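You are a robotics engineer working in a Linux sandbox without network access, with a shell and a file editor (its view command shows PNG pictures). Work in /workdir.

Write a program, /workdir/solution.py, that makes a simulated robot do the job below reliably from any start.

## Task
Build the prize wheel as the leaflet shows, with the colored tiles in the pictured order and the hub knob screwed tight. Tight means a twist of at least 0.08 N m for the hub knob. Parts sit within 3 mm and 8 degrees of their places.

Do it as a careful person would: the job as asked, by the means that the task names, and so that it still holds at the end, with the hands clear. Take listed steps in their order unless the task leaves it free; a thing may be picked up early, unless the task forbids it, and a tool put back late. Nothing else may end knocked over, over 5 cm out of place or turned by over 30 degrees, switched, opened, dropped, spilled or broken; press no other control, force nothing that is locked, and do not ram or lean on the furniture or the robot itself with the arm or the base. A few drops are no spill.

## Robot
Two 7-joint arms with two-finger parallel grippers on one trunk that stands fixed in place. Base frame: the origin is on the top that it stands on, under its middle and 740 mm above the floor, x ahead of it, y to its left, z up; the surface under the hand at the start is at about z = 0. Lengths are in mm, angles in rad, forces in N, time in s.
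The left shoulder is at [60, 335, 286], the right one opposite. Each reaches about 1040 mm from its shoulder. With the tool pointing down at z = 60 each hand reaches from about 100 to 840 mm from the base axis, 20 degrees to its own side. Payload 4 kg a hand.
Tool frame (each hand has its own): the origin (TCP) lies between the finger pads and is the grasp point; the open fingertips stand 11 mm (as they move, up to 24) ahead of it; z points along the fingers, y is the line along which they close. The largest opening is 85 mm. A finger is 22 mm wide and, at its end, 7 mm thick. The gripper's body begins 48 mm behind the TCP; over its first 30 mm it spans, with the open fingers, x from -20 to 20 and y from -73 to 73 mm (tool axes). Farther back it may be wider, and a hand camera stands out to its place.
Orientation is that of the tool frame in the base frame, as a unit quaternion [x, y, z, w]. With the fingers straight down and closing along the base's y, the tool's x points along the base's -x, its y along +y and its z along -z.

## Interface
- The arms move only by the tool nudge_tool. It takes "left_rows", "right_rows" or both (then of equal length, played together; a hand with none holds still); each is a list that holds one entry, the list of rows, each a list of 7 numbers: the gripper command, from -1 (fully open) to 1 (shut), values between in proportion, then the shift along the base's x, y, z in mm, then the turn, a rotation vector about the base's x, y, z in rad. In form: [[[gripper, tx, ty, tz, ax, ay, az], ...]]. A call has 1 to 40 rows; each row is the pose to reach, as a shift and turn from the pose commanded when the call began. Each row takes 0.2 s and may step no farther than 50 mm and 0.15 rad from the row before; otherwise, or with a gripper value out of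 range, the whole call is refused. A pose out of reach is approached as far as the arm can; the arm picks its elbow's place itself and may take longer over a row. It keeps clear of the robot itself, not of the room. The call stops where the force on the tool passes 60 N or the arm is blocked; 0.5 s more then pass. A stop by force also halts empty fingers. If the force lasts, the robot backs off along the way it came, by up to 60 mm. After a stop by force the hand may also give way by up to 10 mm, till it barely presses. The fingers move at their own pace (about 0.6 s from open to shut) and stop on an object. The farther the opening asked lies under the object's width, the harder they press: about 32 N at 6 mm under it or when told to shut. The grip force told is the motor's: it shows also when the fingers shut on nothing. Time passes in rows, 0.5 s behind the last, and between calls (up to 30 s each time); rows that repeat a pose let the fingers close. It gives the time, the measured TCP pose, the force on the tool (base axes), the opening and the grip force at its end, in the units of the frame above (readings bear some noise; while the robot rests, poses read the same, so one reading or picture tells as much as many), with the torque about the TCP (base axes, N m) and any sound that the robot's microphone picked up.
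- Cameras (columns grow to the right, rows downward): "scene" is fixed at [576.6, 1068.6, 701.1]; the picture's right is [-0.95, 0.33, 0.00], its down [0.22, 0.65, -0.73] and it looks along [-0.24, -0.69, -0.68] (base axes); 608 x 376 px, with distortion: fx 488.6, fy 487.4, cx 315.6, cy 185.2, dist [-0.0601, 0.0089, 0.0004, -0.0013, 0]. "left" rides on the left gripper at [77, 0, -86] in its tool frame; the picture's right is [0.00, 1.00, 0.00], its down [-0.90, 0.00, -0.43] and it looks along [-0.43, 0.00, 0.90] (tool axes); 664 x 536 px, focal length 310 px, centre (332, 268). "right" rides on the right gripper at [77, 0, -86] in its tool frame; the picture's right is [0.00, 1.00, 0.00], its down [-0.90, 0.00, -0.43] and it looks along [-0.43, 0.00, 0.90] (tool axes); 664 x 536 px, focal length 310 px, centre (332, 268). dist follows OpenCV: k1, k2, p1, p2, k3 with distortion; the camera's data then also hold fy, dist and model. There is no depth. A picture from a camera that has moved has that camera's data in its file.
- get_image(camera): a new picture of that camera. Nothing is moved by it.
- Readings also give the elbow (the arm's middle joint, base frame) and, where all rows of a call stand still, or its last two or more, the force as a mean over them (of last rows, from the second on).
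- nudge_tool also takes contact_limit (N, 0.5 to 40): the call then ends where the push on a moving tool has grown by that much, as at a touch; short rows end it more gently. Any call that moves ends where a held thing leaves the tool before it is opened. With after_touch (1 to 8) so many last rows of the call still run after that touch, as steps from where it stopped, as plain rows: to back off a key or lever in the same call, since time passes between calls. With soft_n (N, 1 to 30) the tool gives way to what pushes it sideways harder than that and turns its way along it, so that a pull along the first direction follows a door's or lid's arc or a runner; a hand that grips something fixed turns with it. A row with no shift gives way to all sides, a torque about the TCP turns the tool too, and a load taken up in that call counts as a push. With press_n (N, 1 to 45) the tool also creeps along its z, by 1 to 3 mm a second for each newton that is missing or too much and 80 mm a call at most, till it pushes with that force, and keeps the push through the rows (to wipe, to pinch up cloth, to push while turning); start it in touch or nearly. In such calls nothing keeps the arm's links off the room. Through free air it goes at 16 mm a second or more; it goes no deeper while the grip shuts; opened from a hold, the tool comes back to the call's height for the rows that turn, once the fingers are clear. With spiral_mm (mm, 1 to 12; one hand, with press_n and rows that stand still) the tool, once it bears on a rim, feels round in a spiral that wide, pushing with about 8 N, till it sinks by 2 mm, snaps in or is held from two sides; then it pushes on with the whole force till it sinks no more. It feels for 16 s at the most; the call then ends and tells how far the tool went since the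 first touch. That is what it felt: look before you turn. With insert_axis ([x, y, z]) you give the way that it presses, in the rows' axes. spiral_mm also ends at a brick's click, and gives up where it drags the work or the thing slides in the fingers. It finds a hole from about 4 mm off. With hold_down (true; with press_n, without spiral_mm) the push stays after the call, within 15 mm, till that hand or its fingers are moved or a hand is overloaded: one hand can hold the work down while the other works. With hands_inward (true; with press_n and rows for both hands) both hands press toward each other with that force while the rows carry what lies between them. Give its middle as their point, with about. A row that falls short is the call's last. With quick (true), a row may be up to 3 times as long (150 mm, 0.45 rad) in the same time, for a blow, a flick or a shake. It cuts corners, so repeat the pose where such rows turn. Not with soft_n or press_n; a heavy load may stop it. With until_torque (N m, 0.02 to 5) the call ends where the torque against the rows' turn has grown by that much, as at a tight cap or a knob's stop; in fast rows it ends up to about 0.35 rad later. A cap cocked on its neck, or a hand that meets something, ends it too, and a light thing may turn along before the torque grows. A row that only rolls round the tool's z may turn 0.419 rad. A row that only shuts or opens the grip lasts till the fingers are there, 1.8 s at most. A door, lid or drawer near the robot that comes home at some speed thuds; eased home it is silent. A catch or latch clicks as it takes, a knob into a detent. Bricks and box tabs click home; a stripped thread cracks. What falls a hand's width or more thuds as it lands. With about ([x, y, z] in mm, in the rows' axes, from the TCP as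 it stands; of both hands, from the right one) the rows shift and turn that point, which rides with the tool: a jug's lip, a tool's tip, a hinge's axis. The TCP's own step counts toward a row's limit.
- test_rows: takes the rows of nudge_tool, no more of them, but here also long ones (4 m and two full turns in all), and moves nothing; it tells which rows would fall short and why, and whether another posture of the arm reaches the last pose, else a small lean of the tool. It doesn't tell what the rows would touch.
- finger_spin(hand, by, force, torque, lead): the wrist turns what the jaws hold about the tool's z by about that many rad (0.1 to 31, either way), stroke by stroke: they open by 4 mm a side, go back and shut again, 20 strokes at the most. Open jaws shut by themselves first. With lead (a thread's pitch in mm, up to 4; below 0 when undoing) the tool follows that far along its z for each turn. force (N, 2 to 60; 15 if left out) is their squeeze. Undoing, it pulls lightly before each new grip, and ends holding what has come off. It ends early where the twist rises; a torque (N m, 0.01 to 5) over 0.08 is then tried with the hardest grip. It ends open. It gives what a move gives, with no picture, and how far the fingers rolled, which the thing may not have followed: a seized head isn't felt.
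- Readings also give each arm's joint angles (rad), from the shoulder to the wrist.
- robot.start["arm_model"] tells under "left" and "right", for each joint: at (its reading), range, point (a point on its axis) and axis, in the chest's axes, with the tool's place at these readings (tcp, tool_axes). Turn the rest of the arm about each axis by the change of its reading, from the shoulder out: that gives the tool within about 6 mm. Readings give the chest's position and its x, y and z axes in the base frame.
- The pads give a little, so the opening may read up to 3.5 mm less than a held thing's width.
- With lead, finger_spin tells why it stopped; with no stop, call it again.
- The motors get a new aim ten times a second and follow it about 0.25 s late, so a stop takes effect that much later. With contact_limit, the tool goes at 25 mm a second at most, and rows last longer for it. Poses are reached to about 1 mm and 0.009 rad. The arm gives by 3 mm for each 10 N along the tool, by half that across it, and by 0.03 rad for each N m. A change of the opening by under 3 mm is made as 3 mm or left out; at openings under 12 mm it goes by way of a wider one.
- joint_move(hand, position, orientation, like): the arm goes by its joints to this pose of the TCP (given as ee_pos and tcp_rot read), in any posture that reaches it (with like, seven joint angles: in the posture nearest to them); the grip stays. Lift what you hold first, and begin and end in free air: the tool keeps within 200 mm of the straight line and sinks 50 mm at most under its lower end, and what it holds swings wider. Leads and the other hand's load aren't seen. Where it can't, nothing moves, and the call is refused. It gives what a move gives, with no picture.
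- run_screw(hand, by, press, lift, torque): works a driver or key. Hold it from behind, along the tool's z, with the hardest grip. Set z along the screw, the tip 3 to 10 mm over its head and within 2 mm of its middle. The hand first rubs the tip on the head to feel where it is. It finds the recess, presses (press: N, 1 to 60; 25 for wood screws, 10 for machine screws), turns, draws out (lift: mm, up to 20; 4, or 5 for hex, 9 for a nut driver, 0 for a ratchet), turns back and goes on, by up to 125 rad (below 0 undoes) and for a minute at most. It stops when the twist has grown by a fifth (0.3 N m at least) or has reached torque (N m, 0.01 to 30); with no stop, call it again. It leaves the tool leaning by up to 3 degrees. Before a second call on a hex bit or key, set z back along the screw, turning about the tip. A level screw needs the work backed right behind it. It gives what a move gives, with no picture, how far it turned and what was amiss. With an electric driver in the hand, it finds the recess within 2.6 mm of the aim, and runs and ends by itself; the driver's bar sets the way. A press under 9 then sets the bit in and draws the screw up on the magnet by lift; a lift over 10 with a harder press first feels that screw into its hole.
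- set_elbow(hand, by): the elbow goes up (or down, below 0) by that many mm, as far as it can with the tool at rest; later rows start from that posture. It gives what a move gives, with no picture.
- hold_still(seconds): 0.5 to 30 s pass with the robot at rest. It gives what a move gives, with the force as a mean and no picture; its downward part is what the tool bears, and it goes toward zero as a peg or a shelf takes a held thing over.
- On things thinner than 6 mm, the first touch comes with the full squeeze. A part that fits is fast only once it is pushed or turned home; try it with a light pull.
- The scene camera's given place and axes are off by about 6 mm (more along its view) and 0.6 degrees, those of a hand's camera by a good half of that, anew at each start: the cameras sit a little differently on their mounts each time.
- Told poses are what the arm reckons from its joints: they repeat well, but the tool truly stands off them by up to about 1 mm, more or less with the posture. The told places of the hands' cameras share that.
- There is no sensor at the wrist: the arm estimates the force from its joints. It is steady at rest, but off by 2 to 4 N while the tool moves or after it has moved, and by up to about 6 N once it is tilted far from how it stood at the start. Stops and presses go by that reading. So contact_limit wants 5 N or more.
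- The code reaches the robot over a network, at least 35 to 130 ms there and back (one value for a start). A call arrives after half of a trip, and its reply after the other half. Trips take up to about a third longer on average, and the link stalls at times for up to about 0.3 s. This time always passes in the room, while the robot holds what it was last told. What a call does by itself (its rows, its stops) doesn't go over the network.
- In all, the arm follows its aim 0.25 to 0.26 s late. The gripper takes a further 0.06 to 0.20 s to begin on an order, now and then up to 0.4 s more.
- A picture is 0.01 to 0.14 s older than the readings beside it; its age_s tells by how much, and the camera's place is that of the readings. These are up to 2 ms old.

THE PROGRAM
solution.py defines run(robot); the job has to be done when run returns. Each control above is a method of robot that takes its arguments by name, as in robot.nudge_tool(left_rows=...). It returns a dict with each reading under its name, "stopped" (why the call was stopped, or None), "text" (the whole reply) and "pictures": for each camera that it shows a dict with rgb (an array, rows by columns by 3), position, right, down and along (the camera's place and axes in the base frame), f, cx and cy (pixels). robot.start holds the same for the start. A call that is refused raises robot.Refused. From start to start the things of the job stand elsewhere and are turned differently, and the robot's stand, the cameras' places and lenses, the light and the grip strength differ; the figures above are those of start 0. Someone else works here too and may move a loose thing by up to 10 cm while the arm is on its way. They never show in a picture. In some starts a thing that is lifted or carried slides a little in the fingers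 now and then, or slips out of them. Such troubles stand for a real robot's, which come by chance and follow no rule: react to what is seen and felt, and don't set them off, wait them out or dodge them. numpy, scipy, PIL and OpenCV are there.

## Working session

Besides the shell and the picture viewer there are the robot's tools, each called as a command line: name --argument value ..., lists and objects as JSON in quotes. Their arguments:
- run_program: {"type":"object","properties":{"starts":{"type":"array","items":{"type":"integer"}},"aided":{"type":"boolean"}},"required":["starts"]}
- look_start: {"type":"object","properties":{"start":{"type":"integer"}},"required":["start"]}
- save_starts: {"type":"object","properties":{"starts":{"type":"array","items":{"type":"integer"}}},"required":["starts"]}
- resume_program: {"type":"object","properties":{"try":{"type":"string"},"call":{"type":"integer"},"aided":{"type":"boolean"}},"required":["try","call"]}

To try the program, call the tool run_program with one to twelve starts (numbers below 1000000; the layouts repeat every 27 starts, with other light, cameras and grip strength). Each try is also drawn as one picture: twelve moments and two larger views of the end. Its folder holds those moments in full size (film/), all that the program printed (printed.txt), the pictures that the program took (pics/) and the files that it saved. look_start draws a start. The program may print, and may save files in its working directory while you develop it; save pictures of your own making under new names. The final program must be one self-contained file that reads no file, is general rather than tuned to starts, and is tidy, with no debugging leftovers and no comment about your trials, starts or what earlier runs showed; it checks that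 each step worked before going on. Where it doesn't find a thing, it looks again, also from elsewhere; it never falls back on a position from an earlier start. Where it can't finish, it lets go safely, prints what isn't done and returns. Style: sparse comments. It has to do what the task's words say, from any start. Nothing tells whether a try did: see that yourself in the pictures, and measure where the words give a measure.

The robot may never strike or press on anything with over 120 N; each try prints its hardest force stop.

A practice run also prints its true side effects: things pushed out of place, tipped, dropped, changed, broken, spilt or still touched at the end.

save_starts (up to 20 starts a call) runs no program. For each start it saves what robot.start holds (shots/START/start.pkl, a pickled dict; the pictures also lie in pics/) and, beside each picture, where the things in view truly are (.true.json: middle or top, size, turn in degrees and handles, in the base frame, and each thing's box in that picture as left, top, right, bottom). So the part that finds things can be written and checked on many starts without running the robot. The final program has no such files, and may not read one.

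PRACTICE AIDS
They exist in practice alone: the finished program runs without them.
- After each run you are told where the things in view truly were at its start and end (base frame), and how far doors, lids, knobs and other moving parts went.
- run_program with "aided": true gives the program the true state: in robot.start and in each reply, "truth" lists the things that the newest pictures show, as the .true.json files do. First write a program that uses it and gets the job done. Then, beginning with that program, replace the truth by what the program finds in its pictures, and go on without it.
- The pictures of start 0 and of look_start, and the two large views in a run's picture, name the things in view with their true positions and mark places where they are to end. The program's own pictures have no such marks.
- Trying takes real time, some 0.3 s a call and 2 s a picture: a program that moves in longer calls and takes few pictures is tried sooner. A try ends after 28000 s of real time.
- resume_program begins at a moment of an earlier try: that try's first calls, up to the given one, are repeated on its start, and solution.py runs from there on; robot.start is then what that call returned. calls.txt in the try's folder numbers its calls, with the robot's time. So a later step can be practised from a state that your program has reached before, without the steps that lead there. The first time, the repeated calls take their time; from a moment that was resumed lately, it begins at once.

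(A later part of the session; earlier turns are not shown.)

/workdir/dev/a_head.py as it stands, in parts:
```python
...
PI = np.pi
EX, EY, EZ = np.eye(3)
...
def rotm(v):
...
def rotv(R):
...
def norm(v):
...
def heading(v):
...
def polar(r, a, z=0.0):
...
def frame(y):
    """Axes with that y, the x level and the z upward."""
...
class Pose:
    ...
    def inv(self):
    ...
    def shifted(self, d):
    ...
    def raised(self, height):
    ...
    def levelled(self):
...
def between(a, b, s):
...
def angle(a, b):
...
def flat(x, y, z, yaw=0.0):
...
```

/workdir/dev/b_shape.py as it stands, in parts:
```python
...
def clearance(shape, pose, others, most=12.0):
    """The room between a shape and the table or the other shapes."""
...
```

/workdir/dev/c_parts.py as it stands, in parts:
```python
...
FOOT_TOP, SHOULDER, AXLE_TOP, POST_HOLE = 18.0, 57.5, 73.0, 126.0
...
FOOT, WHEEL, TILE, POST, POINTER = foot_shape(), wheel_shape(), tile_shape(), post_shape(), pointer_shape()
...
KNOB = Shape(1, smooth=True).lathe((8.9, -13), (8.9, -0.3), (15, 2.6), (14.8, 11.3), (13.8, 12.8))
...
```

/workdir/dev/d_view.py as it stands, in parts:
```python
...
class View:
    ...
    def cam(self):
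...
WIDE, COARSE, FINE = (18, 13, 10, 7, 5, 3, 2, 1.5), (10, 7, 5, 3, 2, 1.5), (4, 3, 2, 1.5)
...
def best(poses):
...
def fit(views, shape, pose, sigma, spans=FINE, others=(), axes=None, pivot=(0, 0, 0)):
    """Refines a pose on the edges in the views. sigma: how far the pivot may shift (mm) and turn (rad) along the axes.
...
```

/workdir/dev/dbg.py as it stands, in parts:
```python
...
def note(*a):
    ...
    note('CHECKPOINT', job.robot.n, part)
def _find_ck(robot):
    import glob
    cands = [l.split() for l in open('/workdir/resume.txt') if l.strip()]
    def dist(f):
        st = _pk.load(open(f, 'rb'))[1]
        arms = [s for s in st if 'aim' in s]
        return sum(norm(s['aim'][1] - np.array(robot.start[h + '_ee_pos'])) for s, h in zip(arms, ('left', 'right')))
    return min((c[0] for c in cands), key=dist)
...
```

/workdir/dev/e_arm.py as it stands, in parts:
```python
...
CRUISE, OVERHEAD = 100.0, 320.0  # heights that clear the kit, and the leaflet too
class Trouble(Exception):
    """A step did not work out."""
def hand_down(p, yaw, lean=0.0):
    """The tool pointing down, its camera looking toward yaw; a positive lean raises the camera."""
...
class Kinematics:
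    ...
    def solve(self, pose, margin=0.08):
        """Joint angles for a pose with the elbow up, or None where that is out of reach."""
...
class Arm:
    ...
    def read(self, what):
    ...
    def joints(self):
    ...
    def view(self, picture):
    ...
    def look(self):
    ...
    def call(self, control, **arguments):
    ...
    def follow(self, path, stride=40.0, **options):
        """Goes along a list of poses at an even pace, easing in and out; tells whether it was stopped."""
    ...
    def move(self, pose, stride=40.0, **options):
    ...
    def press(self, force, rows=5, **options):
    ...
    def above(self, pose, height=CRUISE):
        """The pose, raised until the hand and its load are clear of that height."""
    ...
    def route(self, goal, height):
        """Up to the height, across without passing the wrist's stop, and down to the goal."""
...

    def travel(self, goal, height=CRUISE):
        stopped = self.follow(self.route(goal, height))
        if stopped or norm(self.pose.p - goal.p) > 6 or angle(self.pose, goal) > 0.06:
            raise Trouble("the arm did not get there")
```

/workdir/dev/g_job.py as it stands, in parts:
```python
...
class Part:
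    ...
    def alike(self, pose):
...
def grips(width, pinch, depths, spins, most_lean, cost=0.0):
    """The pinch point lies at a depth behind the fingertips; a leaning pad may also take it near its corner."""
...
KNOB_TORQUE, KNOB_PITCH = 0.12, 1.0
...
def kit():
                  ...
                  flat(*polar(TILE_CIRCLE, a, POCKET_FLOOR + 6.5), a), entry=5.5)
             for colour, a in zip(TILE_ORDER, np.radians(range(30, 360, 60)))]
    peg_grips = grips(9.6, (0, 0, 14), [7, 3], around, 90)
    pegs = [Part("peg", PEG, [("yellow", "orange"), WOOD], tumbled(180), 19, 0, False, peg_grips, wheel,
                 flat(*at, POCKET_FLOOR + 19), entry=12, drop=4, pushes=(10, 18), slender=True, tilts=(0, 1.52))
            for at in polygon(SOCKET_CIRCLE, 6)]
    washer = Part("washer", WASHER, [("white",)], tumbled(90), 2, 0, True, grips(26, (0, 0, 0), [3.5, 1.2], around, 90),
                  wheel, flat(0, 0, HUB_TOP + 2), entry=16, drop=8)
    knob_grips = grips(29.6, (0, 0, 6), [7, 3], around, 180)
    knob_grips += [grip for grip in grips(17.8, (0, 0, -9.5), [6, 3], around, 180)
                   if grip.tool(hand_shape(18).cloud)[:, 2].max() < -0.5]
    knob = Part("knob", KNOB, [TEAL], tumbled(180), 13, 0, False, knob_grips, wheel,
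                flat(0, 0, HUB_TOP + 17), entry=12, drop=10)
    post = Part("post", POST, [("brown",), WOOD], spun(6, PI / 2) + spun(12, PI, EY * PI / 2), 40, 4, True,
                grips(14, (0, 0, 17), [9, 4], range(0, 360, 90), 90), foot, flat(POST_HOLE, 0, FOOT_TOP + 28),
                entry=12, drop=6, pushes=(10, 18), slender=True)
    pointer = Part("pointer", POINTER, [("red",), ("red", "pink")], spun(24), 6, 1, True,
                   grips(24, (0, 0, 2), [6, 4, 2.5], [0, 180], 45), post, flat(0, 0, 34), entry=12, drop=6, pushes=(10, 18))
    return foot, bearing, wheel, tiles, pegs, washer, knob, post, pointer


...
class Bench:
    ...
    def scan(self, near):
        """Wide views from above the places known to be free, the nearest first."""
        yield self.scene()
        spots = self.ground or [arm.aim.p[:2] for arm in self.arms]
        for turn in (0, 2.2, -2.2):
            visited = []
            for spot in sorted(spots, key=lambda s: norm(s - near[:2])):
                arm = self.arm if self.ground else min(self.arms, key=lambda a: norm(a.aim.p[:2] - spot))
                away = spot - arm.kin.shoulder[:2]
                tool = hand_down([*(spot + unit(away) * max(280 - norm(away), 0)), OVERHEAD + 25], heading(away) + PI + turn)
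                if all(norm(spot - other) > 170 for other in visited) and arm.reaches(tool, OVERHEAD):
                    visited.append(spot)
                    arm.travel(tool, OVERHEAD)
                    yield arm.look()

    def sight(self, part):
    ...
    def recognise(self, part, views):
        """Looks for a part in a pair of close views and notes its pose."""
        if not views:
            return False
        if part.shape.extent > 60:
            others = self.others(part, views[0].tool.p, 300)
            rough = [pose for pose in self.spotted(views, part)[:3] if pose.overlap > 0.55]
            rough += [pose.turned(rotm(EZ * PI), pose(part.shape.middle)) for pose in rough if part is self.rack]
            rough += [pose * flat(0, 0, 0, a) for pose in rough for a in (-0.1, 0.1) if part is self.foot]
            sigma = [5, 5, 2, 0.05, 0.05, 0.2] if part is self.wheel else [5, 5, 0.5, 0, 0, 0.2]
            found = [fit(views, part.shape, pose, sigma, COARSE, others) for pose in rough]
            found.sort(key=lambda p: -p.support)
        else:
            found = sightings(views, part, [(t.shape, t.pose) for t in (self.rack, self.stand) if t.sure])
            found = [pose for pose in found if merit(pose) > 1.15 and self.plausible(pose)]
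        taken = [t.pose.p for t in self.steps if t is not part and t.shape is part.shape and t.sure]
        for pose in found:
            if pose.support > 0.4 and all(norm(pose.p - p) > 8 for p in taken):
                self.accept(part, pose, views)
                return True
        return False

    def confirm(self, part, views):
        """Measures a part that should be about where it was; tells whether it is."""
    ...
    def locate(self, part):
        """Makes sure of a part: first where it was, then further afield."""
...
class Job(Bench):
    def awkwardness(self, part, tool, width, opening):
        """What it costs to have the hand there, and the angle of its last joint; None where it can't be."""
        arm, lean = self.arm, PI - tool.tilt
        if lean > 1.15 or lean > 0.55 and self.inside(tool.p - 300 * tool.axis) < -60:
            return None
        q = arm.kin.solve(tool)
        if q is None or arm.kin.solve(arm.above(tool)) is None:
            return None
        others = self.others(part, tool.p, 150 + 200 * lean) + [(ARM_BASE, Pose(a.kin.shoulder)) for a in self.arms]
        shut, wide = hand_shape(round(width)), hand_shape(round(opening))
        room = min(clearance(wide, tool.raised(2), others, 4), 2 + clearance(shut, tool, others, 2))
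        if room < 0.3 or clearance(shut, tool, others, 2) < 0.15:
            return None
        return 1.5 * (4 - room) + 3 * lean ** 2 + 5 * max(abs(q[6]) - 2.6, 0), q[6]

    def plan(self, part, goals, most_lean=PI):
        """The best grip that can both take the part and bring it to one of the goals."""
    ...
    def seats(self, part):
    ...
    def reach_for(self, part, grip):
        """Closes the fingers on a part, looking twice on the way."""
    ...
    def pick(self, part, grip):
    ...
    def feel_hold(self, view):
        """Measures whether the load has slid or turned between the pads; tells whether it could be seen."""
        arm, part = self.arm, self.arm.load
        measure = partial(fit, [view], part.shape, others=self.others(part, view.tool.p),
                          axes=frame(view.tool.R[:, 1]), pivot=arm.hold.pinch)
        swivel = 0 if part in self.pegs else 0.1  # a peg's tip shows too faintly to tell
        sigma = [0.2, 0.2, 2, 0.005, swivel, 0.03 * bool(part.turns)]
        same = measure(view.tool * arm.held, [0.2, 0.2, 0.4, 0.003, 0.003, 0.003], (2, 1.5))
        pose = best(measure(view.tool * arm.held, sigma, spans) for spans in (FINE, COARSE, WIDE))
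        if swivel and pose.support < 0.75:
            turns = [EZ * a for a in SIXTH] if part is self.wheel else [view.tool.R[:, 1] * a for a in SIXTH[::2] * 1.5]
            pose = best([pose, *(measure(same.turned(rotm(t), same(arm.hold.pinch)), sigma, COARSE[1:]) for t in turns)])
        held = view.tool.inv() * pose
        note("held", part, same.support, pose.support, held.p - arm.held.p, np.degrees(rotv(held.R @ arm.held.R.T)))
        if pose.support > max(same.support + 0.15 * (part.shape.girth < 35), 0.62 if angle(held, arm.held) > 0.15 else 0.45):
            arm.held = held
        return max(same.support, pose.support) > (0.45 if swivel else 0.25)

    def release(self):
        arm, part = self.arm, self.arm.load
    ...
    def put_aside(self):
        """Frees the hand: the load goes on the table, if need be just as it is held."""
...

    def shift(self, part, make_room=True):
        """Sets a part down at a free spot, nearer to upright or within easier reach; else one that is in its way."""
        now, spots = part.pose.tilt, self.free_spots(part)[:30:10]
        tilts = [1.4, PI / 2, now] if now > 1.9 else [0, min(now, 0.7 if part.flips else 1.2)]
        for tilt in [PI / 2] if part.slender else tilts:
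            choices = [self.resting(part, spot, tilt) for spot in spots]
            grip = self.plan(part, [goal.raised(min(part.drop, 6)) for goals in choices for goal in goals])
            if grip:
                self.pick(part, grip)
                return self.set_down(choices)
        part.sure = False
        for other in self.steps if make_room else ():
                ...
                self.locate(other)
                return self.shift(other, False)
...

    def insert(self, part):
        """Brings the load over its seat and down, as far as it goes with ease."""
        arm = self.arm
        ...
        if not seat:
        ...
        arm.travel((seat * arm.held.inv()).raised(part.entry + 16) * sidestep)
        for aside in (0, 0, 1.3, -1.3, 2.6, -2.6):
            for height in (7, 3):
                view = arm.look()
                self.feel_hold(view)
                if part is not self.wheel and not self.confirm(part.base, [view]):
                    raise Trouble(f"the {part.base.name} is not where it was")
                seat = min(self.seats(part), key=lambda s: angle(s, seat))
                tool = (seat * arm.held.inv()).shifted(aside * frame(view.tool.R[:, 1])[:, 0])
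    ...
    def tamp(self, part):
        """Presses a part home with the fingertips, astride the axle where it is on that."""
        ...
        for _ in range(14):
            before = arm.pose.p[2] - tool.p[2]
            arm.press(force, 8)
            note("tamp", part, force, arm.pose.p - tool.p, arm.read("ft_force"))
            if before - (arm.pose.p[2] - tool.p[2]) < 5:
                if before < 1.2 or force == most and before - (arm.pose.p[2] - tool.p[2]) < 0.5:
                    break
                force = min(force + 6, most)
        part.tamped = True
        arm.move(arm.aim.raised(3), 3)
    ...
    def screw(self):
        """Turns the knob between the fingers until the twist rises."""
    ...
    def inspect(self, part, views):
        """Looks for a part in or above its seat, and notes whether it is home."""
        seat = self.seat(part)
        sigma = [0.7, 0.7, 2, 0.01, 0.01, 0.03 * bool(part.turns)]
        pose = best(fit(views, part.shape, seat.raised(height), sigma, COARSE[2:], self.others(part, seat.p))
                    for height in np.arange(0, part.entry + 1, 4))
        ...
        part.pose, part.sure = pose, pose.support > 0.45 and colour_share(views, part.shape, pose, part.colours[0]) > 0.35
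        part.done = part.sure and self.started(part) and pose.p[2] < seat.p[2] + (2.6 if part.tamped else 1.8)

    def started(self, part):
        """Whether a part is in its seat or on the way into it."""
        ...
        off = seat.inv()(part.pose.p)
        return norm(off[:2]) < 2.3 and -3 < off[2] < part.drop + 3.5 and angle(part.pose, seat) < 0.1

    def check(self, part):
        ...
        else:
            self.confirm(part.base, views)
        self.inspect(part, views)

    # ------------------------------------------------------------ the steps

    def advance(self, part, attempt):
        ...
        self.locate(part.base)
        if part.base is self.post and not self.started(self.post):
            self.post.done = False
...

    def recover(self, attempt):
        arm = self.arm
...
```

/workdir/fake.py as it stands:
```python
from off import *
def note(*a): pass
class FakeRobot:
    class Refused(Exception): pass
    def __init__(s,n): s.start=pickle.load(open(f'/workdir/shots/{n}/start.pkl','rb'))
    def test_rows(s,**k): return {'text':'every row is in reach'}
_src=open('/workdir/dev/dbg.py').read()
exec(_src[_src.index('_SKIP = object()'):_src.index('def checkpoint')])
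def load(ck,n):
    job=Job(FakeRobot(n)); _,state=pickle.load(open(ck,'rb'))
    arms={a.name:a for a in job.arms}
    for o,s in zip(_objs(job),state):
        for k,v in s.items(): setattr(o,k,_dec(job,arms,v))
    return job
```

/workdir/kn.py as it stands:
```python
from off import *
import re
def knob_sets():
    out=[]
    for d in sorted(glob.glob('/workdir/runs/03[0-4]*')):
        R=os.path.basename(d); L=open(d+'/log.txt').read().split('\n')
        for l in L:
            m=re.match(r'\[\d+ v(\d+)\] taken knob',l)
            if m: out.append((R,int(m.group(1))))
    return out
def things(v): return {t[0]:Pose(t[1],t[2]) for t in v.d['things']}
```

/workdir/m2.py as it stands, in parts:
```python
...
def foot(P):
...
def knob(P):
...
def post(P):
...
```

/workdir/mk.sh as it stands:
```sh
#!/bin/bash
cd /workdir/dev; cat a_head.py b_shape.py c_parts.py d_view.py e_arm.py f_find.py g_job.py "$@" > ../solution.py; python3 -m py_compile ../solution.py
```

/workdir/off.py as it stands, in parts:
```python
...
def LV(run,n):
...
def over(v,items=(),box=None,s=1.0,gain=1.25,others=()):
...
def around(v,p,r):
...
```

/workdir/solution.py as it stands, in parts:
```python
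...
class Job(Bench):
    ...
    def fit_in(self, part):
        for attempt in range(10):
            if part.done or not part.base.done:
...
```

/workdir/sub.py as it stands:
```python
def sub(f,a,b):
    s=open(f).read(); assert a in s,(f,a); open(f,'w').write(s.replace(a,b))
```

```bash
cd /workdir; cat > /tmp/p3.py <<'EOF'
import sys; sys.path.insert(0,'/workdir')
from sub import sub
f='dev/g_job.py'
sub(f,'''        sigma = [0.2, 0.2, 2, 0.005, swivel, 0.03 * bool(part.turns)]
        same = measure(view.tool * arm.held, [0.2, 0.2, 0.4, 0.003, 0.003, 0.003], (2, 1.5))
''','''        roll = 0.05 if part is self.knob else 0.004  # its tapered head tips sideways
        sigma = [0.2, 0.2, 2, roll, swivel, 0.03 * bool(part.turns)]
        same = measure(view.tool * arm.held, [0.2, 0.2, 0.4, roll, 0.003, 0.003], FINE if part is self.knob else FINE[2:])
''')
sub(f,'''            arm.held = held
        return max''','''            arm.held = held
        elif part is self.knob and same.support > 0.62:
            arm.held = view.tool.inv() * same
        return max''')
sub(f,'''note("held", part, same.support, pose.support, held.p - arm.held.p, np.degrees(rotv(held.R @ arm.held.R.T)))''',
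 '''note("held", part, same.support, pose.support, held.p - arm.held.p, np.degrees(rotv(held.R @ arm.held.R.T)), np.degrees(rotv((view.tool.inv() * same).R @ arm.held.R.T)))''')
sub(f,'''grips(29.6, (0, 0, 6), [7, 3], around, 180)''','''grips(29.6, (0, 0, 4), [5, 2.5], around, 180)''')
sub(f,'''entry=12, drop=10)''','''entry=12, drop=7.5)''')
sub(f,'''        arm = self.arm
        arm.load, self.knob.sure, self.tight = None, False, False
        for _ in range(4):
            text = arm.call("finger_spin", hand=arm.name, by=20.0, force=15, torque=KNOB_TORQUE, lead=KNOB_PITCH)
            if "rose to the torque" in text:
                self.tight = True
                break
''','''        arm, knob = self.arm, self.knob
        seat = self.seat(knob)
        knob.pose = seat.raised(knob.pose.p[2] - seat.p[2])
        grip = self.plan(knob, [seat], 0)
        if not grip:
            raise Trouble("the knob is out of reach")
        self.reach_for(knob, grip)
        arm.load, knob.sure = None, False
        for _ in range(4):
            text = arm.call("finger_spin", hand=arm.name, by=20.0, force=15, torque=KNOB_TORQUE, lead=KNOB_PITCH)
            self.tight = "rose to the torque" in text
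            if self.tight or arm.gap < 20:
                break
''')
sub(f,'''        sigma = [0.7, 0.7, 2, 0.01, 0.01, 0.03 * bool(part.turns)]
''','''        droop = 0.06 if part is self.pointer else 0.01
        sigma = [0.7, 0.7, 2, droop, droop, 0.03 * bool(part.turns)]
''')
sub(f,'''pose.p[2] < seat.p[2] + (2.6 if part.tamped else 1.8)
''','''pose.p[2] < seat.p[2] + (2.6 if part.tamped else 1.8)
        part.done = part.done and (part is not self.knob or self.tight)
''')
sub(f,'''        return norm(off[:2]) < 2.3 and -3 < off[2] < part.drop + 3.5 and angle(part.pose, seat) < 0.1
''','''        aside, askew = {self.knob: (3.5, 0.25), self.pointer: (2.8, 0.138)}.get(part, (2.3, 0.1))
        return norm(off[:2]) < aside and -3 < off[2] < part.drop + 3.5 and angle(part.pose, seat) < askew
''')
a=open(f).read()
i=a.index('        if part.base is self.post and not self.started'); j=a.index('    def recover(')
a=a[:i]+'''        if part is self.pointer and norm(self.post.pose.p - self.seat(self.post).p) > 6:
            self.post.done = False
            return self.put_aside() if arm.load else None
        if not arm.load:
            self.locate(part)
            if self.started(part) and part is not self.wheel and (part in (self.bearing, self.knob) or attempt % 3):
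                self.screw() if part is self.knob else self.tamp(part)
                return self.check(part)
            for other in self.lying_on(part):
                self.locate(other)
                return self.shift(other)
            if part in (self.wheel, self.post):
                part.pose = min(part.alike(part.pose), key=lambda p: angle(p, self.foot.pose))
            goals = [seat.raised(part.drop) for seat in self.seats(part)]
            grip = self.plan(part, goals, 0 if part is self.knob else 0.45 if part in self.tiles else PI)
            if not grip:
                return self.shift(part)
            self.pick(part, grip)
        self.insert(part)
        self.release()
        self.check(part)

'''+a[j:]
open(f,'w').write(a)
sub(f,'''    def shift(self, part, make_room=True):''','''    def lying_on(self, part):
        """The loose parts that would be thrown off if this one were lifted."""
        return [other for other in self.steps if other is not part and not other.done and norm(other.pose.p - part.pose.p) < 150
                and other.pose(other.shape.middle)[2] > part.pose(part.shape.middle)[2]
                and min(clearance(part.shape, part.pose.raised(h), [(other.shape, other.pose)]) for h in (4, 8, 14, 20)) < -1.5]

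    def shift(self, part, make_room=True):''')
sub(f,'''            before = arm.pose.p[2] - tool.p[2]
            arm.press(force, 8)
            note("tamp", part, force, arm.pose.p - tool.p, arm.read("ft_force"))
            if before - (arm.pose.p[2] - tool.p[2]) < 5:
                if before < 1.2 or force == most and before - (arm.pose.p[2] - tool.p[2]) < 0.5:
                    break
''','''            before = arm.pose.p[2]
            arm.press(force, 8)
            note("tamp", part, force, arm.pose.p - tool.p, arm.read("ft_force"))
            sunk = before - arm.pose.p[2]
            if sunk < 5:
                if arm.pose.p[2] < tool.p[2] + 1.5 or force == most and sunk < 0.5:
                    break
''')
sub(f,'''        taken = [t.pose.p for t in self.steps if t is not part and t.shape is part.shape and t.sure]
        for pose in found:
            if pose.support > 0.4 and all(norm(pose.p - p) > 8 for p in taken):
''','''        twins = [(t.shape, t.pose) for t in self.steps if t is not part and t.shape is part.shape and t.sure]
        for pose in found:
            if pose.support > 0.4 and pose(part.shape.cloud)[:, 2].min() > -5 and clearance(part.shape, pose.raised(5), twins) > -1:
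''')
sub(f,'''        return 1.5 * (4 - room) + 3 * lean ** 2 + 5 * max(abs(q[6]) - 2.6, 0), q[6]
''','''        strain = 5 * max(abs(q[6]) - 2.6, 0) + 6 * max(abs(q[4]) - 1.3, 0) + 15 * max(0.45 - q[5], 0)
        return 1.5 * (4 - room) + 3 * lean ** 2 + strain, q[6]
''')
f='dev/e_arm.py'
sub(f,'''        stopped = self.follow(self.route(goal, height))
        if stopped or''','''        stopped = self.follow(self.route(goal, height), 26 if self.load else 40)
        if goal.tilt > 2.7 and self.joints[5] < 0:
            self.unwind()
            stopped = self.follow(self.route(goal, height), 26)
        elif goal.tilt > 2.7 and abs(self.joints[2]) > 1.1:
            self.call("set_elbow", hand=self.name, by=300)
        if stopped or''')
sub(f,'''    def travel(self, goal''','''    def unwind(self):
        """Turns the wrist back over, high above the table, where a leaning pose has left it inverted."""
        away = heading(self.aim.p - self.kin.shoulder)
        station = hand_down(self.kin.shoulder * [1, 1, 0] + polar(400, away, OVERHEAD + 75), away + PI)
        self.move(self.above(self.aim, OVERHEAD + 50))
        self.call("joint_move", hand=self.name, position=station.p.tolist(),
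                  orientation=Rot.from_matrix(station.R).as_quat().tolist(), like=self.kin.solve(station).tolist())

    def travel(self, goal''')
EOF
python3 /tmp/p3.py; ./mk.sh dbg.py; cat > v2.py <<'EOF'
from kn import *
from fake import *
j=Job(FakeRobot(0)); print(j.arm.kin.solve(hand_down([460,335,395],PI)),j.arm.kin.solve(hand_down([460,335,395],0)))
pinch=(0,0,4)
for R,n in knob_sets():
    vs=[LV(R,n-2),LV(R,n-1)]; v=LV(R,n); p0=things(v)['knob']
    if p0.tilt>0.2: continue
    p=fit(vs,KNOB,p0.levelled(),[3,3,3,0,0,0],COARSE)
    axes=frame(v.tool.R[:,1]); p=p.shifted(axes[:,1]*((v.tool.p-p.p)@axes[:,1]))
    p=fit([v],KNOB,p,[0.15, 0.2, 0.1, 0.003, 0.003, 0.003],FINE,(),axes)
    held=h0=v.tool.inv()*p; s=f'{R[4:]} {n} {p.support:.2f}'
    for k in range(1,5):
        try: w=LV(R,n+k)
        except Exception: break
        if not w.d['held']: break
        same=fit([w],KNOB,w.tool*held,[0.2,0.2,0.4,.05,.003,.003],FINE,axes=frame(w.tool.R[:,1]),pivot=pinch)
        held=w.tool.inv()*same
        s+=f' | {same.support:.2f} {np.degrees(rotv(held.R@h0.R.T))[:2].round(1)} {(held((0,0,-13))-h0((0,0,-13))).round(1)}'
    print(s)
EOF
python3 v2.py; ls runs/034_start{84,101,105,99}/ck* | xargs -n1 basename | tr '\n' ' '
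```

```text
[-0.02  0.21  0.    1.34  0.    1.59  0.02] None
start1 152 0.80 | 0.91 [-0.1 -0. ] [-0.   0.   0.1] | 0.91 [ 0.1 -0.1] [-0.  -0.   0.1] | 0.95 [ 0.  -0.1] [-0.1  0.1  0. ]
start2 166 0.95 | 0.87 [ 0.1 -0. ] [-0.1 -0.   0.1] | 0.90 [-0.1 -0.1] [-0.2  0.   0.1] | 0.94 [ 0.3 -0.1] [-0.3 -0.1  0.2]
start8 165 0.74 | 0.77 [ 0.7 -0. ] [-0.1 -0.1  0.1] | 0.80 [ 0.4 -0.1] [-0.3 -0.1  0.3] | 0.84 [ 0.4 -0.1] [-0.4 -0.1  0.3]
start4 35 0.91 | 0.92 [ 0.2 -0. ] [-0.1 -0.   0.1] | 0.88 [ 0.2 -0.1] [-0.1 -0.1  0.1] | 0.92 [-0.3 -0.1] [-0.2  0.   0.2]
start19 15 0.82 | 0.89 [ 0.3 -0. ] [ 0.  -0.1  0. ] | 0.86 [-0.2 -0.1] [ 0.   0.1 -0. ] | 0.92 [ 0.1 -0.1] [ 0. -0. -0.]
start101 154 0.77 | 0.76 [ 6.5 -0. ] [-0.2 -2.1 -0.6] | 0.91 [7.8 0. ] [-0.3 -2.4 -0.7] | 0.93 [8.2 0. ] [-0.2 -2.5 -0.8]
start101 170 0.81 | 0.84 [-0.5 -0. ] [-0.   0.1  0.2] | 0.87 [-0.  -0.1] [-0.2 -0.   0.4] | 0.76 [-0.4 -0.1] [-0.2  0.2  0.3] | 0.77 [ 0.1 -0.2] [-0.3 -0.   0.4]
start105 179 0.89 | 0.79 [ 0.6 -0. ] [-0.  -0.2 -0.1] | 0.95 [ 0.4 -0.1] [ 0.2 -0.1  0. ] | 0.96 [ 0.3 -0.1] [ 0.2 -0.1  0. ]
start105 197 0.66 | 0.84 [ 0. -0.] [-0.   0.   0.4] | 0.86 [-0.4 -0.1] [-0.1  0.1  0.5] | 0.93 [-0.2 -0.1] [-0.2  0.1  0.6]
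start84 176 0.89 | 0.78 [-6.6 -0. ] [-0.1  2.  -0.6] | 0.94 [-8. -0.] [-0.2  2.4 -0.6] | 0.93 [-7.2 -0.1] [-0.3  2.1 -0.7]
start84 198 0.90 | 0.89 [ 0. -0.] [-0.1  0.   0.2] | 0.94 [ 0.1 -0.1] [-0.2 -0.   0.4] | 0.97 [ 0.4 -0.1] [-0.3 -0.1  0.4]
start87 158 0.94 | 0.99 [-0.1 -0. ] [-0.1  0.   0.3] | 0.98 [-0.1 -0.1] [-0.2 -0.   0.4] | 0.98 [ 0.3 -0.1] [-0.3 -0.1  0.5]
start99 166 0.86 | 0.86 [-0.1 -0.1] [-0.1 -0.   0. ] | 0.83 [ 0.  -0.1] [-0.2 -0.   0.1] | 0.87 [ 0.1 -0.1] [-0.2 -0.1  0.2]
ck228.pkl ck272.pkl ck296.pkl ck321.pkl ck367.pkl ck393.pkl ck417.pkl ck441.pkl ck465.pkl ck489.pkl ck513.pkl ck537.pkl ck561.pkl ck585.pkl ck609.pkl ck633.pkl ck108.pkl ck132.pkl ck156.pkl ck203.pkl ck229.pkl ck253.pkl ck299.pkl ck323.pkl ck347.pkl ck371.pkl ck395.pkl ck419.pkl ck443.pkl ck467.pkl ck542.pkl ck66.pkl ck675.pkl ck700.pkl ck119.pkl ck143.pkl ck168.pkl ck214.pkl ck239.pkl ck291.pkl ck339.pkl ck386.pkl ck410.pkl ck434.pkl ck458.pkl ck482.pkl ck506.pkl ck530.pkl ck554.pkl ck657.pkl ck681.pkl ck78.pkl ck109.pkl ck133.pkl ck157.pkl ck204.pkl ck230.pkl ck254.pkl ck278.pkl ck303.pkl ck327.pkl ck351.pkl ck375.pkl ck399.pkl ck423.pkl ck447.pkl ck495.pkl ck567.pkl ck591.pkl ck64.pkl ck640.pkl ck686.pkl ck757.pkl 
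```

```bash
cd /workdir; printf '%s\n' /workdir/runs/034_start101/ck633.pkl /workdir/runs/034_start84/ck554.pkl /workdir/runs/034_start105/ck542.pkl /workdir/runs/034_start99/ck495.pkl > resume.txt; sed -i 's/^def _find_ck(robot):/def _find_ck(robot):/' dev/dbg.py; cat > st.sh <<'EOF'
#!/bin/bash
# st.sh run : troubles and key events
f=$(ls -d /workdir/runs/$1* | head -1)/log.txt
grep -v "confirm\| held \|inspect.*tile\|inspect peg\|unreachable\|pose is out of reach\|press \|CHECKP" $f | sed 's/{.*}//' | cut -c1-${2:-130}
EOF
chmod +x st.sh
```

```text
(no output)
```

resume_program --try "034_start101" --call 633

```text
start 101: the program ran to its end; ended at 958 s after 142 calls; force stops 0; side effects: none; picture: runs/036_start101/film.png
truly, at the start (base frame, mm): prize wheel foot middle [394.0, 304.0, 36.0], turned -134.0 degrees; ball bearing middle [440.0, 670.0, 15.0], turned -147.0 degrees; wooden wheel middle [563.0, 496.0, 16.0], turned -136.0 degrees; prize tile middle [326.0, 112.0, 7.0], turned -131.0 degrees; brass peg middle [470.0, 647.0, 27.0], turned -135.0 degrees; prize tile middle [148.0, 281.0, 7.0], turned -115.0 degrees; brass peg middle [442.0, 619.0, 27.0], turned -135.0 degrees; prize tile middle [124.0, 115.0, 7.0], turned -147.0 degrees; brass peg middle [414.0, 590.0, 27.0], turned -135.0 degrees; prize tile middle [196.0, 31.0, 7.0], turned -106.0 degrees; brass peg middle [385.0, 562.0, 27.0], turned -135.0 degrees; prize tile middle [277.0, 171.0, 7.0], turned -128.0 degrees; brass peg middle [357.0, 534.0, 27.0], turned -135.0 degrees; prize tile middle [57.0, 197.0, 7.0], turned -110.0 degrees; brass peg middle [329.0, 506.0, 27.0], turned -135.0 degrees; nylon washer middle [391.0, 627.0, 17.0], turned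 -135.0 degrees
truly, at the end (base frame, mm): prize wheel foot middle [394.0, 304.0, 36.0], turned -134.0 degrees; wooden wheel middle [418.0, 328.0, 41.0], turned -134.0 degrees; prize tile middle [404.0, 271.0, 37.0], turned -14.0 degrees; brass peg middle [329.0, 351.0, 49.0], turned -148.0 degrees; prize tile middle [460.0, 287.0, 37.0], turned 46.0 degrees; brass peg middle [393.0, 417.0, 49.0], turned -164.0 degrees; prize tile middle [475.0, 344.0, 37.0], turned 106.0 degrees; brass peg middle [483.0, 395.0, 49.0], turned -164.0 degrees; prize tile middle [433.0, 385.0, 37.0], turned 166.0 degrees; brass peg middle [508.0, 306.0, 49.0], turned -166.0 degrees; prize tile middle [376.0, 369.0, 37.0], turned -134.0 degrees; brass peg middle [444.0, 239.0, 49.0], turned 164.0 degrees; prize tile middle [362.0, 312.0, 37.0], turned -75.0 degrees; brass peg middle [354.0, 262.0, 49.0], turned -165.0 degrees; nylon washer middle [418.0, 328.0, 59.0], turned 166.0 degrees; pointer post middle [330.0, 238.0, 46.0], turned 135.0 degrees
The prize wheel is built.
```

```bash
cd /workdir; ./st.sh 036; grep "held knob" runs/036*/log.txt
```

```text
[0 v0] plan knob 1.91 [ 0.    0.   22.62] yaw 90.0 tilt 180.0 29.60
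[656 v3] taken knob [297.62 533.26  21.62] yaw 45.2 tilt 0.2 sup 0.81/104 [-0.05  0.   -0.15]
[666 v5] touch knob [-0.07  0.09  6.39] [-1.0, 1.1, 4.1]
[668 v6] in knob True [0.08 0.02 6.49] yaw 0.1 tilt 0.4
[673 v8] inspect knob 0.81 0.94 [-0.39  0.16  6.65] 0.39
[673 v8] plan knob 0.01 [ 0.    0.   22.62] yaw 90.0 tilt 180.0 29.60
[680 v11] taken knob [418.13 328.9   80.7 ] yaw -10.7 tilt 0.3 sup 0.73/105 [ 0.27 -0.01 -0.52]
[745 v11]     left finger_spin  F [-1.0, 2.8, 2.8] gap 44.10 ['fingers rolled: 17.802', 'strokes: 6']
[816 v11]     left finger_spin  F [-1.7, -0.2, 1.7] gap 44.10 ['fingers rolled: 15.708', 'strokes: 6']
[853 v11]     left finger_spin  F [-1.5, 2.4, 1.2] gap 44.10 ['fingers rolled: 3.822', 'strokes: 4', 'stopped: the twist at the wr
[857 v13] inspect knob 0.81 0.95 [-0.28  0.26  0.73] 0.16
[857 v13] plan post 1.98 [-1.33  0.   32.23] yaw 180.0 tilt 175.0 14
[866 v16] taken post [231.26 440.29  43.74] yaw -135.0 tilt 0.3 sup 0.78/121 [ 0.14  0.08 -0.44]
[876 v18] touch post [ 0.02 -0.43  8.05] [-1.0, 1.6, 2.3]
[878 v19] in post True [-0.46  0.1   0.97] yaw 0.2 tilt 0.2
[883 v21] inspect post 0.92 0.81 [0.26 0.12 0.5 ] 1.26
[883 v21] plan pointer 7.07 [-8.45  0.   20.11] yaw 180.0 tilt 155.0 24
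[892 v24] taken pointer [172.24 372.26  22.64] yaw -137.2 tilt 0.1 sup 0.86/227 [0.25 0.06 0.21]
[902 v26] touch pointer [0.57 0.71 0.65] [0.6, -0.4, 2.8]
[904 v27] in pointer True [-1.13  0.27  0.64] yaw -0.1 tilt 0.0
[910 v29] inspect pointer 0.87 0.86 [2.38 1.89 0.58] 7.36
[910 v29] plan pointer 0.14 [ 0.    0.   19.98] yaw 180.0 tilt 180.0 24
[916 v32] taken pointer [330.99 240.71  80.23] yaw -134.6 tilt 7.0 sup 0.61/154 [-0.3  -0.29  0.14]
[924 v34] touch pointer [-0.87  0.2  -0.56] [-1.3, 0.7, 5.1]
[926 v35] in pointer True [ 0.51 -0.27 -0.58] yaw 0.1 tilt 0.1
[932 v37] inspect pointer 0.90 0.88 [-0.01 -0.09  0.52] 5.07
[935 v39] plan peg 0.04 [ 0.    0.   31.29] yaw 30.0 tilt 180.0 9.60
[944 v42] taken peg [477.8  397.34  47.36] yaw 19.1 tilt 0.2 sup 0.91/60 [ 0.09  0.23 -0.05]
[954 v46] inspect knob 0.85 0.95 [-0.37  0.43  0.76] 0.37
[954 v46] inspect pointer 0.85 0.89 [ 0.15 -0.08  0.31] 4.61
[661 v4] held knob 0.73 0.89 [-0.12  0.59  1.84] [-6.5  -1.06 -0.  ] [-6.15 -0.01  0.  ]
[663 v5] held knob 0.88 0.87 [-0.07  0.09 -0.03] [-1.26 -0.29 -0.03] [-1.28 -0.01 -0.03]
[668 v6] held knob 0.91 0.93 [-0.2  -0.07  0.02] [ 0.31 -1.68  0.  ] [ 0.49 -0.03  0.01]
```

```bash
cd /workdir; ls runs/036*/ck*; wc -l runs/036*/calls.txt; grep "confirm post" runs/036*/log.txt | cut -c1-120; cat > v1.py <<'EOF'
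from kn import *
R='036'
for ns in ((20,21),(25,),(26,),(27,),(28,29),(30,31),(33,),(35,),(36,37),(45,46)):
    vs=[LV(R,n) for n in ns]; th=things(vs[-1]); 
    seat=th['foot']*flat(POST_HOLE,0,46); post=min((seat*flat(0,0,0,a*PI/2) for a in range(4)),key=lambda p:angle(p,th['post']))
    h=vs[-1].d['held']
    s=f'{ns} '
    if ns[0]>27 and not h:
        pt=best(fit(vs,POINTER,(seat*flat(-x,0,34))*Pose(R=rotm(-EY*a)),[3,3,1,.1,.1,.1],COARSE[2:]) for a in (0,.06,.12) for x in (0,3))
        o=(seat*flat(0,0,34)).inv()*pt; s+=f'pointer {o.p} {np.degrees(rotv(o.R))} {pt.support:.2f} '
        oth=[(POINTER,pt)]
    else: oth=[(POINTER,vs[-1].tool*Pose(h[1],h[2]))] if h else []
    p=fit(vs,POST,post,[1,1,.3,.05,.05,.1],COARSE[2:],oth+[(WHEEL,th['wheel']),(FOOT,th['foot'])],pivot=(0,0,-28)); o=seat.inv()*p
    print(s,f'post top {o((0,0,34))-[0,0,34]} foot {o((0,0,-28))+[0,0,28]} {p.support:.2f}/{p.count}')
EOF
python3 v1.py
```

```text
runs/036_start101/ck633.pkl
runs/036_start101/ck673.pkl
runs/036_start101/ck697.pkl
775 runs/036_start101/calls.txt
[861 v14] confirm post [231.44 440.53  43.47] yaw -134.9 tilt 0.0 sup 0.94/183 0.93
[862 v15] confirm post [231.34 440.42  43.68] yaw -134.9 tilt 0.2 sup 0.92/381 0.89
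[896 v25] confirm post [330.43 238.36  45.64] yaw 135.1 tilt 0.3 sup 0.83/184 0.85
[898 v26] confirm post [329.63 237.94  45.74] yaw 135.3 tilt 0.0 sup 0.93/75 0.91
[910 v29] confirm post [329.39 238.2   45.87] yaw 134.1 tilt 0.3 sup 0.69/123 0.85
[919 v33] confirm post [330.55 238.1   45.73] yaw 134.1 tilt 0.2 sup 0.89/198 0.89
[932 v37] confirm post [330.48 238.12  45.47] yaw 133.1 tilt 0.2 sup 0.76/130 0.80
(20, 21)  post top [-0.05  0.65  0.21] foot [0.17 0.3  0.21] 0.91/412
(25,)  post top [-0.05  0.35  0.01] foot [-0.18  0.53  0.01] 0.81/189
(26,)  post top [0.05 0.33 0.06] foot [0.66 0.22 0.06] 0.73/100
(27,)  post top [0.46 0.76 0.06] foot [0.65 0.37 0.07] 0.61/67
(28, 29) pointer [-2.71  0.27  1.4 ] [ 0.24 -7.53  0.1 ] 0.86  post top [ 0.94 -1.12  0.06] foot [0.95 0.1  0.08] 0.69/142
(30, 31) pointer [-2.56 -0.02  0.6 ] [-1.55 -6.15 -0.55] 0.76  post top [-0.  0. -0.] foot [ 0. -0.  0.] 0.00/0
(33,)  post top [-0.18  0.58  0.04] foot [0.33 0.65 0.04] 0.91/197
(35,)  post top [-0.  0. -0.] foot [ 0. -0.  0.] 0.00/0
(36, 37) pointer [-0.24  0.74  0.89] [ 0.13 -4.89 -0.44] 0.90  post top [ 0.44 -0.08 -0.01] foot [ 0.25  0.43 -0.01] 0.82/77
(45, 46) pointer [-0.41  0.98  0.68] [-0.33 -3.84 -0.22] 0.86  post top [-0.09  0.53  0.02] foot [0.2  0.45 0.02] 0.79/198
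```

```bash
cd /workdir; cat > v1.py <<'EOF'
from kn import *
ims=[]
for n in (27,28,29,31,36,37,45,46):
    w=LV('036',n); th=things(w); seat=th['foot']*flat(POST_HOLE,0,80)
    r=42*w.f/norm(seat.p-w.cam.p)
    ims.append(cv2.resize(over(w,[(POINTER,seat)],around(w,seat((-12,0,-6)),r),375/2/r),(375,375)))
cv2.imwrite('v/a.png',np.vstack([np.hstack(ims[:4]),np.hstack(ims[4:])]))
EOF
python3 v1.py
```

```text
(no output)
```

View /workdir/v/a.png

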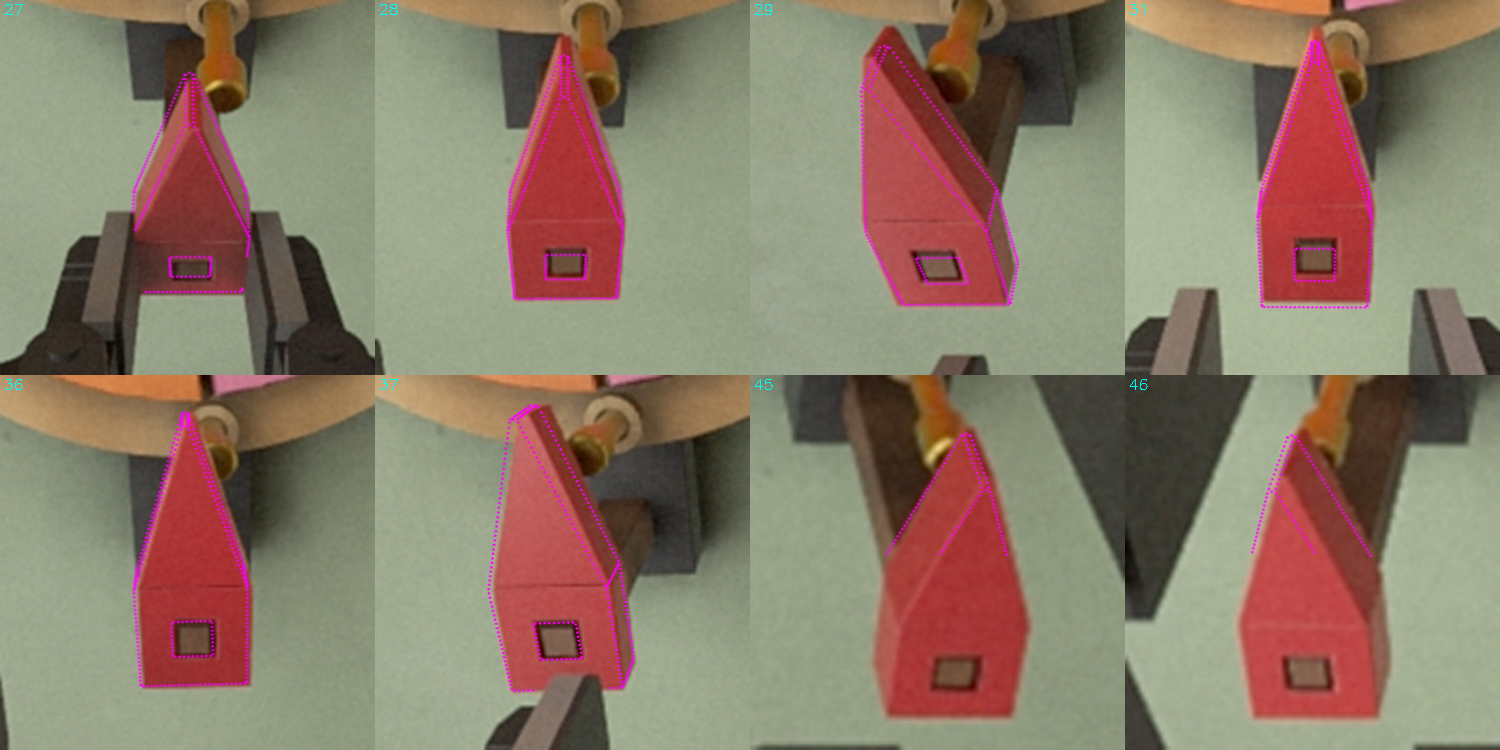

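```bash
cd /workdir; echo /workdir/runs/036_start101/ck673.pkl > resume.txt; cat > dev/z1.py <<'EOF'
def tweak(job):
    job.post.pushes = (35,); job.pointer.pushes = (30,)
    job.review = lambda: True
EOF
./mk.sh dbg.py z1.py
```

```text
(no output)
```

resume_program --try "036_start101" --call 673

```text
start 101: the program ran to its end; ended at 919 s after 52 calls; force stops 0; side effects: none; picture: runs/037_start101/film.png
truly, at the start (base frame, mm): prize wheel foot middle [394.0, 304.0, 36.0], turned -134.0 degrees; ball bearing middle [440.0, 670.0, 15.0], turned -147.0 degrees; wooden wheel middle [563.0, 496.0, 16.0], turned -136.0 degrees; prize tile middle [326.0, 112.0, 7.0], turned -131.0 degrees; brass peg middle [470.0, 647.0, 27.0], turned -135.0 degrees; prize tile middle [148.0, 281.0, 7.0], turned -115.0 degrees; brass peg middle [442.0, 619.0, 27.0], turned -135.0 degrees; prize tile middle [124.0, 115.0, 7.0], turned -147.0 degrees; brass peg middle [414.0, 590.0, 27.0], turned -135.0 degrees; prize tile middle [196.0, 31.0, 7.0], turned -106.0 degrees; brass peg middle [385.0, 562.0, 27.0], turned -135.0 degrees; prize tile middle [277.0, 171.0, 7.0], turned -128.0 degrees; brass peg middle [357.0, 534.0, 27.0], turned -135.0 degrees; prize tile middle [57.0, 197.0, 7.0], turned -110.0 degrees; brass peg middle [329.0, 506.0, 27.0], turned -135.0 degrees; nylon washer middle [391.0, 627.0, 17.0], turned -135.0 degrees
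truly, at the end (base frame, mm): prize wheel foot middle [394.0, 304.0, 36.0], turned -134.0 degrees; wooden wheel middle [418.0, 329.0, 41.0], turned -131.0 degrees; prize tile middle [407.0, 271.0, 37.0], turned -11.0 degrees; brass peg middle [327.0, 346.0, 49.0], turned -145.0 degrees; prize tile middle [463.0, 290.0, 37.0], turned 49.0 degrees; brass peg middle [387.0, 416.0, 49.0], turned -161.0 degrees; prize tile middle [474.0, 348.0, 37.0], turned 110.0 degrees; brass peg middle [478.0, 399.0, 49.0], turned -161.0 degrees; prize tile middle [429.0, 386.0, 37.0], turned 169.0 degrees; prize tile middle [374.0, 367.0, 37.0], turned -131.0 degrees; brass peg middle [449.0, 241.0, 49.0], turned 167.0 degrees; prize tile middle [362.0, 309.0, 37.0], turned -71.0 degrees; brass peg middle [358.0, 258.0, 49.0], turned -162.0 degrees; nylon washer middle [418.0, 328.0, 59.0], turned 169.0 degrees; pointer post middle [330.0, 238.0, 46.0], turned 136.0 degrees; red pointer middle [342.0, 250.0, 79.0], turned -134.0 degrees
The prize wheel is built.
```

```bash
cd /workdir; grep -v "unreach\|held" runs/037*/log.txt | cut -c1-130
```

```text
[0 v0] CHECKPOINT 673 post
[0 v0] plan post 2.02 [-1.33  0.   32.23] yaw 180.0 tilt 175.0 14
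[861 v0] TROUBLE the arm did not get there
[862 v0] plan post 1.89 [-1.33  0.   32.23] yaw 180.0 tilt 175.0 14
[864 v1] confirm post [231.46 440.41  43.43] yaw -135.5 tilt 0.0 sup 0.94/183 0.94
[865 v2] confirm post [230.99 440.14  42.91] yaw -135.0 tilt 0.1 sup 0.89/361 0.86
[869 v3] taken post [230.89 440.15  42.94] yaw -135.1 tilt 0.3 sup 0.85/107 [-0.51 -0.03 -0.14]
[874 v4] confirm foot [416.7  329.36  -0.76] yaw -133.9 tilt 0.1 sup 0.90/95 0.90
[876 v5] confirm foot [416.79 329.4   -0.9 ] yaw -133.8 tilt 0.1 sup 0.92/91 0.92
[880 v5] touch post [ 0.18  0.07 -0.25] [-1.9, 2.5, 6.0]
[881 v5] press post 35 [ 0.08 -0.23 -2.55] [-4.2, 2.5, 32.5]
[881 v6] in post True [-0.14 -0.39  0.5 ] yaw -0.1 tilt 0.2
[888 v8] confirm foot [416.76 329.31  -1.17] yaw -133.9 tilt 0.1 sup 0.89/134 0.89
[888 v8] inspect post 0.93 0.80 [-0.05  0.24 -0.04] 0.86
[888 v8] CHECKPOINT 700 pointer
[888 v8] plan pointer 7.06 [-8.45  0.   20.11] yaw 180.0 tilt 155.0 24
[892 v9] confirm pointer [171.18 372.16  22.17] yaw -137.1 tilt 0.1 sup 0.77/238 0.79
[893 v10] confirm pointer [171.77 372.41  22.73] yaw -137.3 tilt 0.1 sup 0.82/530 0.92
[896 v11] taken pointer [171.92 372.52  22.58] yaw -137.2 tilt 0.1 sup 0.87/225 [ 0.09  0.04 -0.11]
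[901 v12] confirm post [330.19 237.93  45.18] yaw 135.5 tilt 0.1 sup 0.82/171 0.83
[902 v13] confirm post [329.22 237.94  45.43] yaw 135.5 tilt 0.0 sup 0.89/76 0.89
[907 v13] touch pointer [0.78 0.29 1.12] [0.2, 0.9, 2.6]
[909 v13] press pointer 30 [1.18 0.39 0.82] [-0.9, 2.3, 31.3]
[909 v14] in pointer True [-1.32  0.35  1.05] yaw 0.0 tilt 0.3
[915 v16] confirm post [327.92 236.54  45.43] yaw 134.5 tilt 0.1 sup 0.81/106 0.79
[915 v16] inspect pointer 0.87 0.86 [2.04 1.2  0.42] 6.13
```

```bash
cd /workdir; cat > /tmp/p4.py <<'EOF'
import sys; sys.path.insert(0,'/workdir')
from sub import sub
f='dev/g_job.py'
sub(f,'''        for aside in (0, 0, 1.3, -1.3, 2.6, -2.6):
            for height in (7, 3):
                view = arm.look()
                self.feel_hold(view)
                if part is not self.wheel and not self.confirm(part.base, [view]):
                    raise Trouble(f"the {part.base.name} is not where it was")
''','''        base_shows = part is not self.wheel
        for aside in (0, 0, 1.3, -1.3, 2.6, -2.6):
            for height in (7, 3):
                view = arm.look()
                self.feel_hold(view)
                if base_shows and not self.confirm(part.base, [view]):
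                    raise Trouble(f"the {part.base.name} is not where it was")
                base_shows = base_shows and part is not self.pointer
''')
sub(f,'''        else:
            self.confirm(part.base, views)
        self.inspect(part, views)
''','''        elif part is not self.pointer:
            self.confirm(part.base, views)
        self.inspect(part, views)
''')
sub(f,'''self.pointer: (2.8, 0.138)}''','''self.pointer: (2.0, 0.125)}''')
EOF
python3 /tmp/p4.py; cat > dev/drop.py <<'EOF'
_travel = Arm.travel
_rng = np.random.default_rng(_SEED)
def _travel2(self, goal, height=CRUISE):
    part = self.load
    if part and not getattr(part, 'was_dropped', False) and _which(part):
        part.was_dropped = True
        path = self.route(goal, height)[:-1]
        k = int(_rng.integers(3, 17))
        self.load = None
        start = [self.aim, *path[:k + 4]]
        n = max(3, int(sum(max(norm(b.p - a.p) / 26, angle(a, b) / 0.125) for a, b in zip(start, start[1:])) + 2))
        cost = np.r_[0, np.cumsum([max(norm(b.p - a.p) / 26, angle(a, b) / 0.125, 1e-6) for a, b in zip(start, start[1:])])]
        poses = []
        for s in np.linspace(0, cost[-1], n + 1)[1:]:
            i = min(np.searchsorted(cost, s) - 1, len(start) - 2)
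            poses.append(between(start[i], start[i + 1], (s - cost[i]) / (cost[i + 1] - cost[i])))
        rows = self.rows(poses)
        for r in rows[f'{self.name}_rows'][0][-3:]: r[0] = float(np.clip(1 - (self.width + 14) / 42.5, -1, 1))
        self.call('nudge_tool', **rows)
        note('DROPPED', part, self.pose)
        self.load = part
        self.grip(0)
    return _travel(self, goal, height)
Arm.travel = _travel2
EOF
cat > dev/z1.py <<'EOF'
_SEED = 1
def _which(part): return True
EOF
./mk.sh dbg.py z1.py drop.py; echo /workdir/runs/034_start87/$(grep "CHECKPOINT.* peg" runs/034_start87/log.txt | head -1 | awk '{print "ck"$4".pkl"}') | tee resume.txt
```

```text
/workdir/runs/034_start87/ck358.pkl
```

```bash
cd /workdir; cat >> dev/drop.py <<'EOF'
_fit_in = Job.fit_in
def _fit_in2(self, part):
    if getattr(part, 'given_up', False): return
    try: _fit_in(self, part)
    except Trouble:
        note('GAVE UP', part); part.given_up = True
        if self.arm.load: self.put_aside()
Job.fit_in = _fit_in2
Job.review = lambda self: True
Job.screw = lambda self: (setattr(self.knob, 'done', True), (_ for _ in ()).throw(Trouble('skip screwing')))
EOF
sed 's/for attempt in range(10):/for attempt in range(5):/' -i solution.py; ./mk.sh dbg.py z1.py drop.py;  sed 's/for attempt in range(10):/for attempt in range(6):/' -i solution.py
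```

```text
(no output)
```

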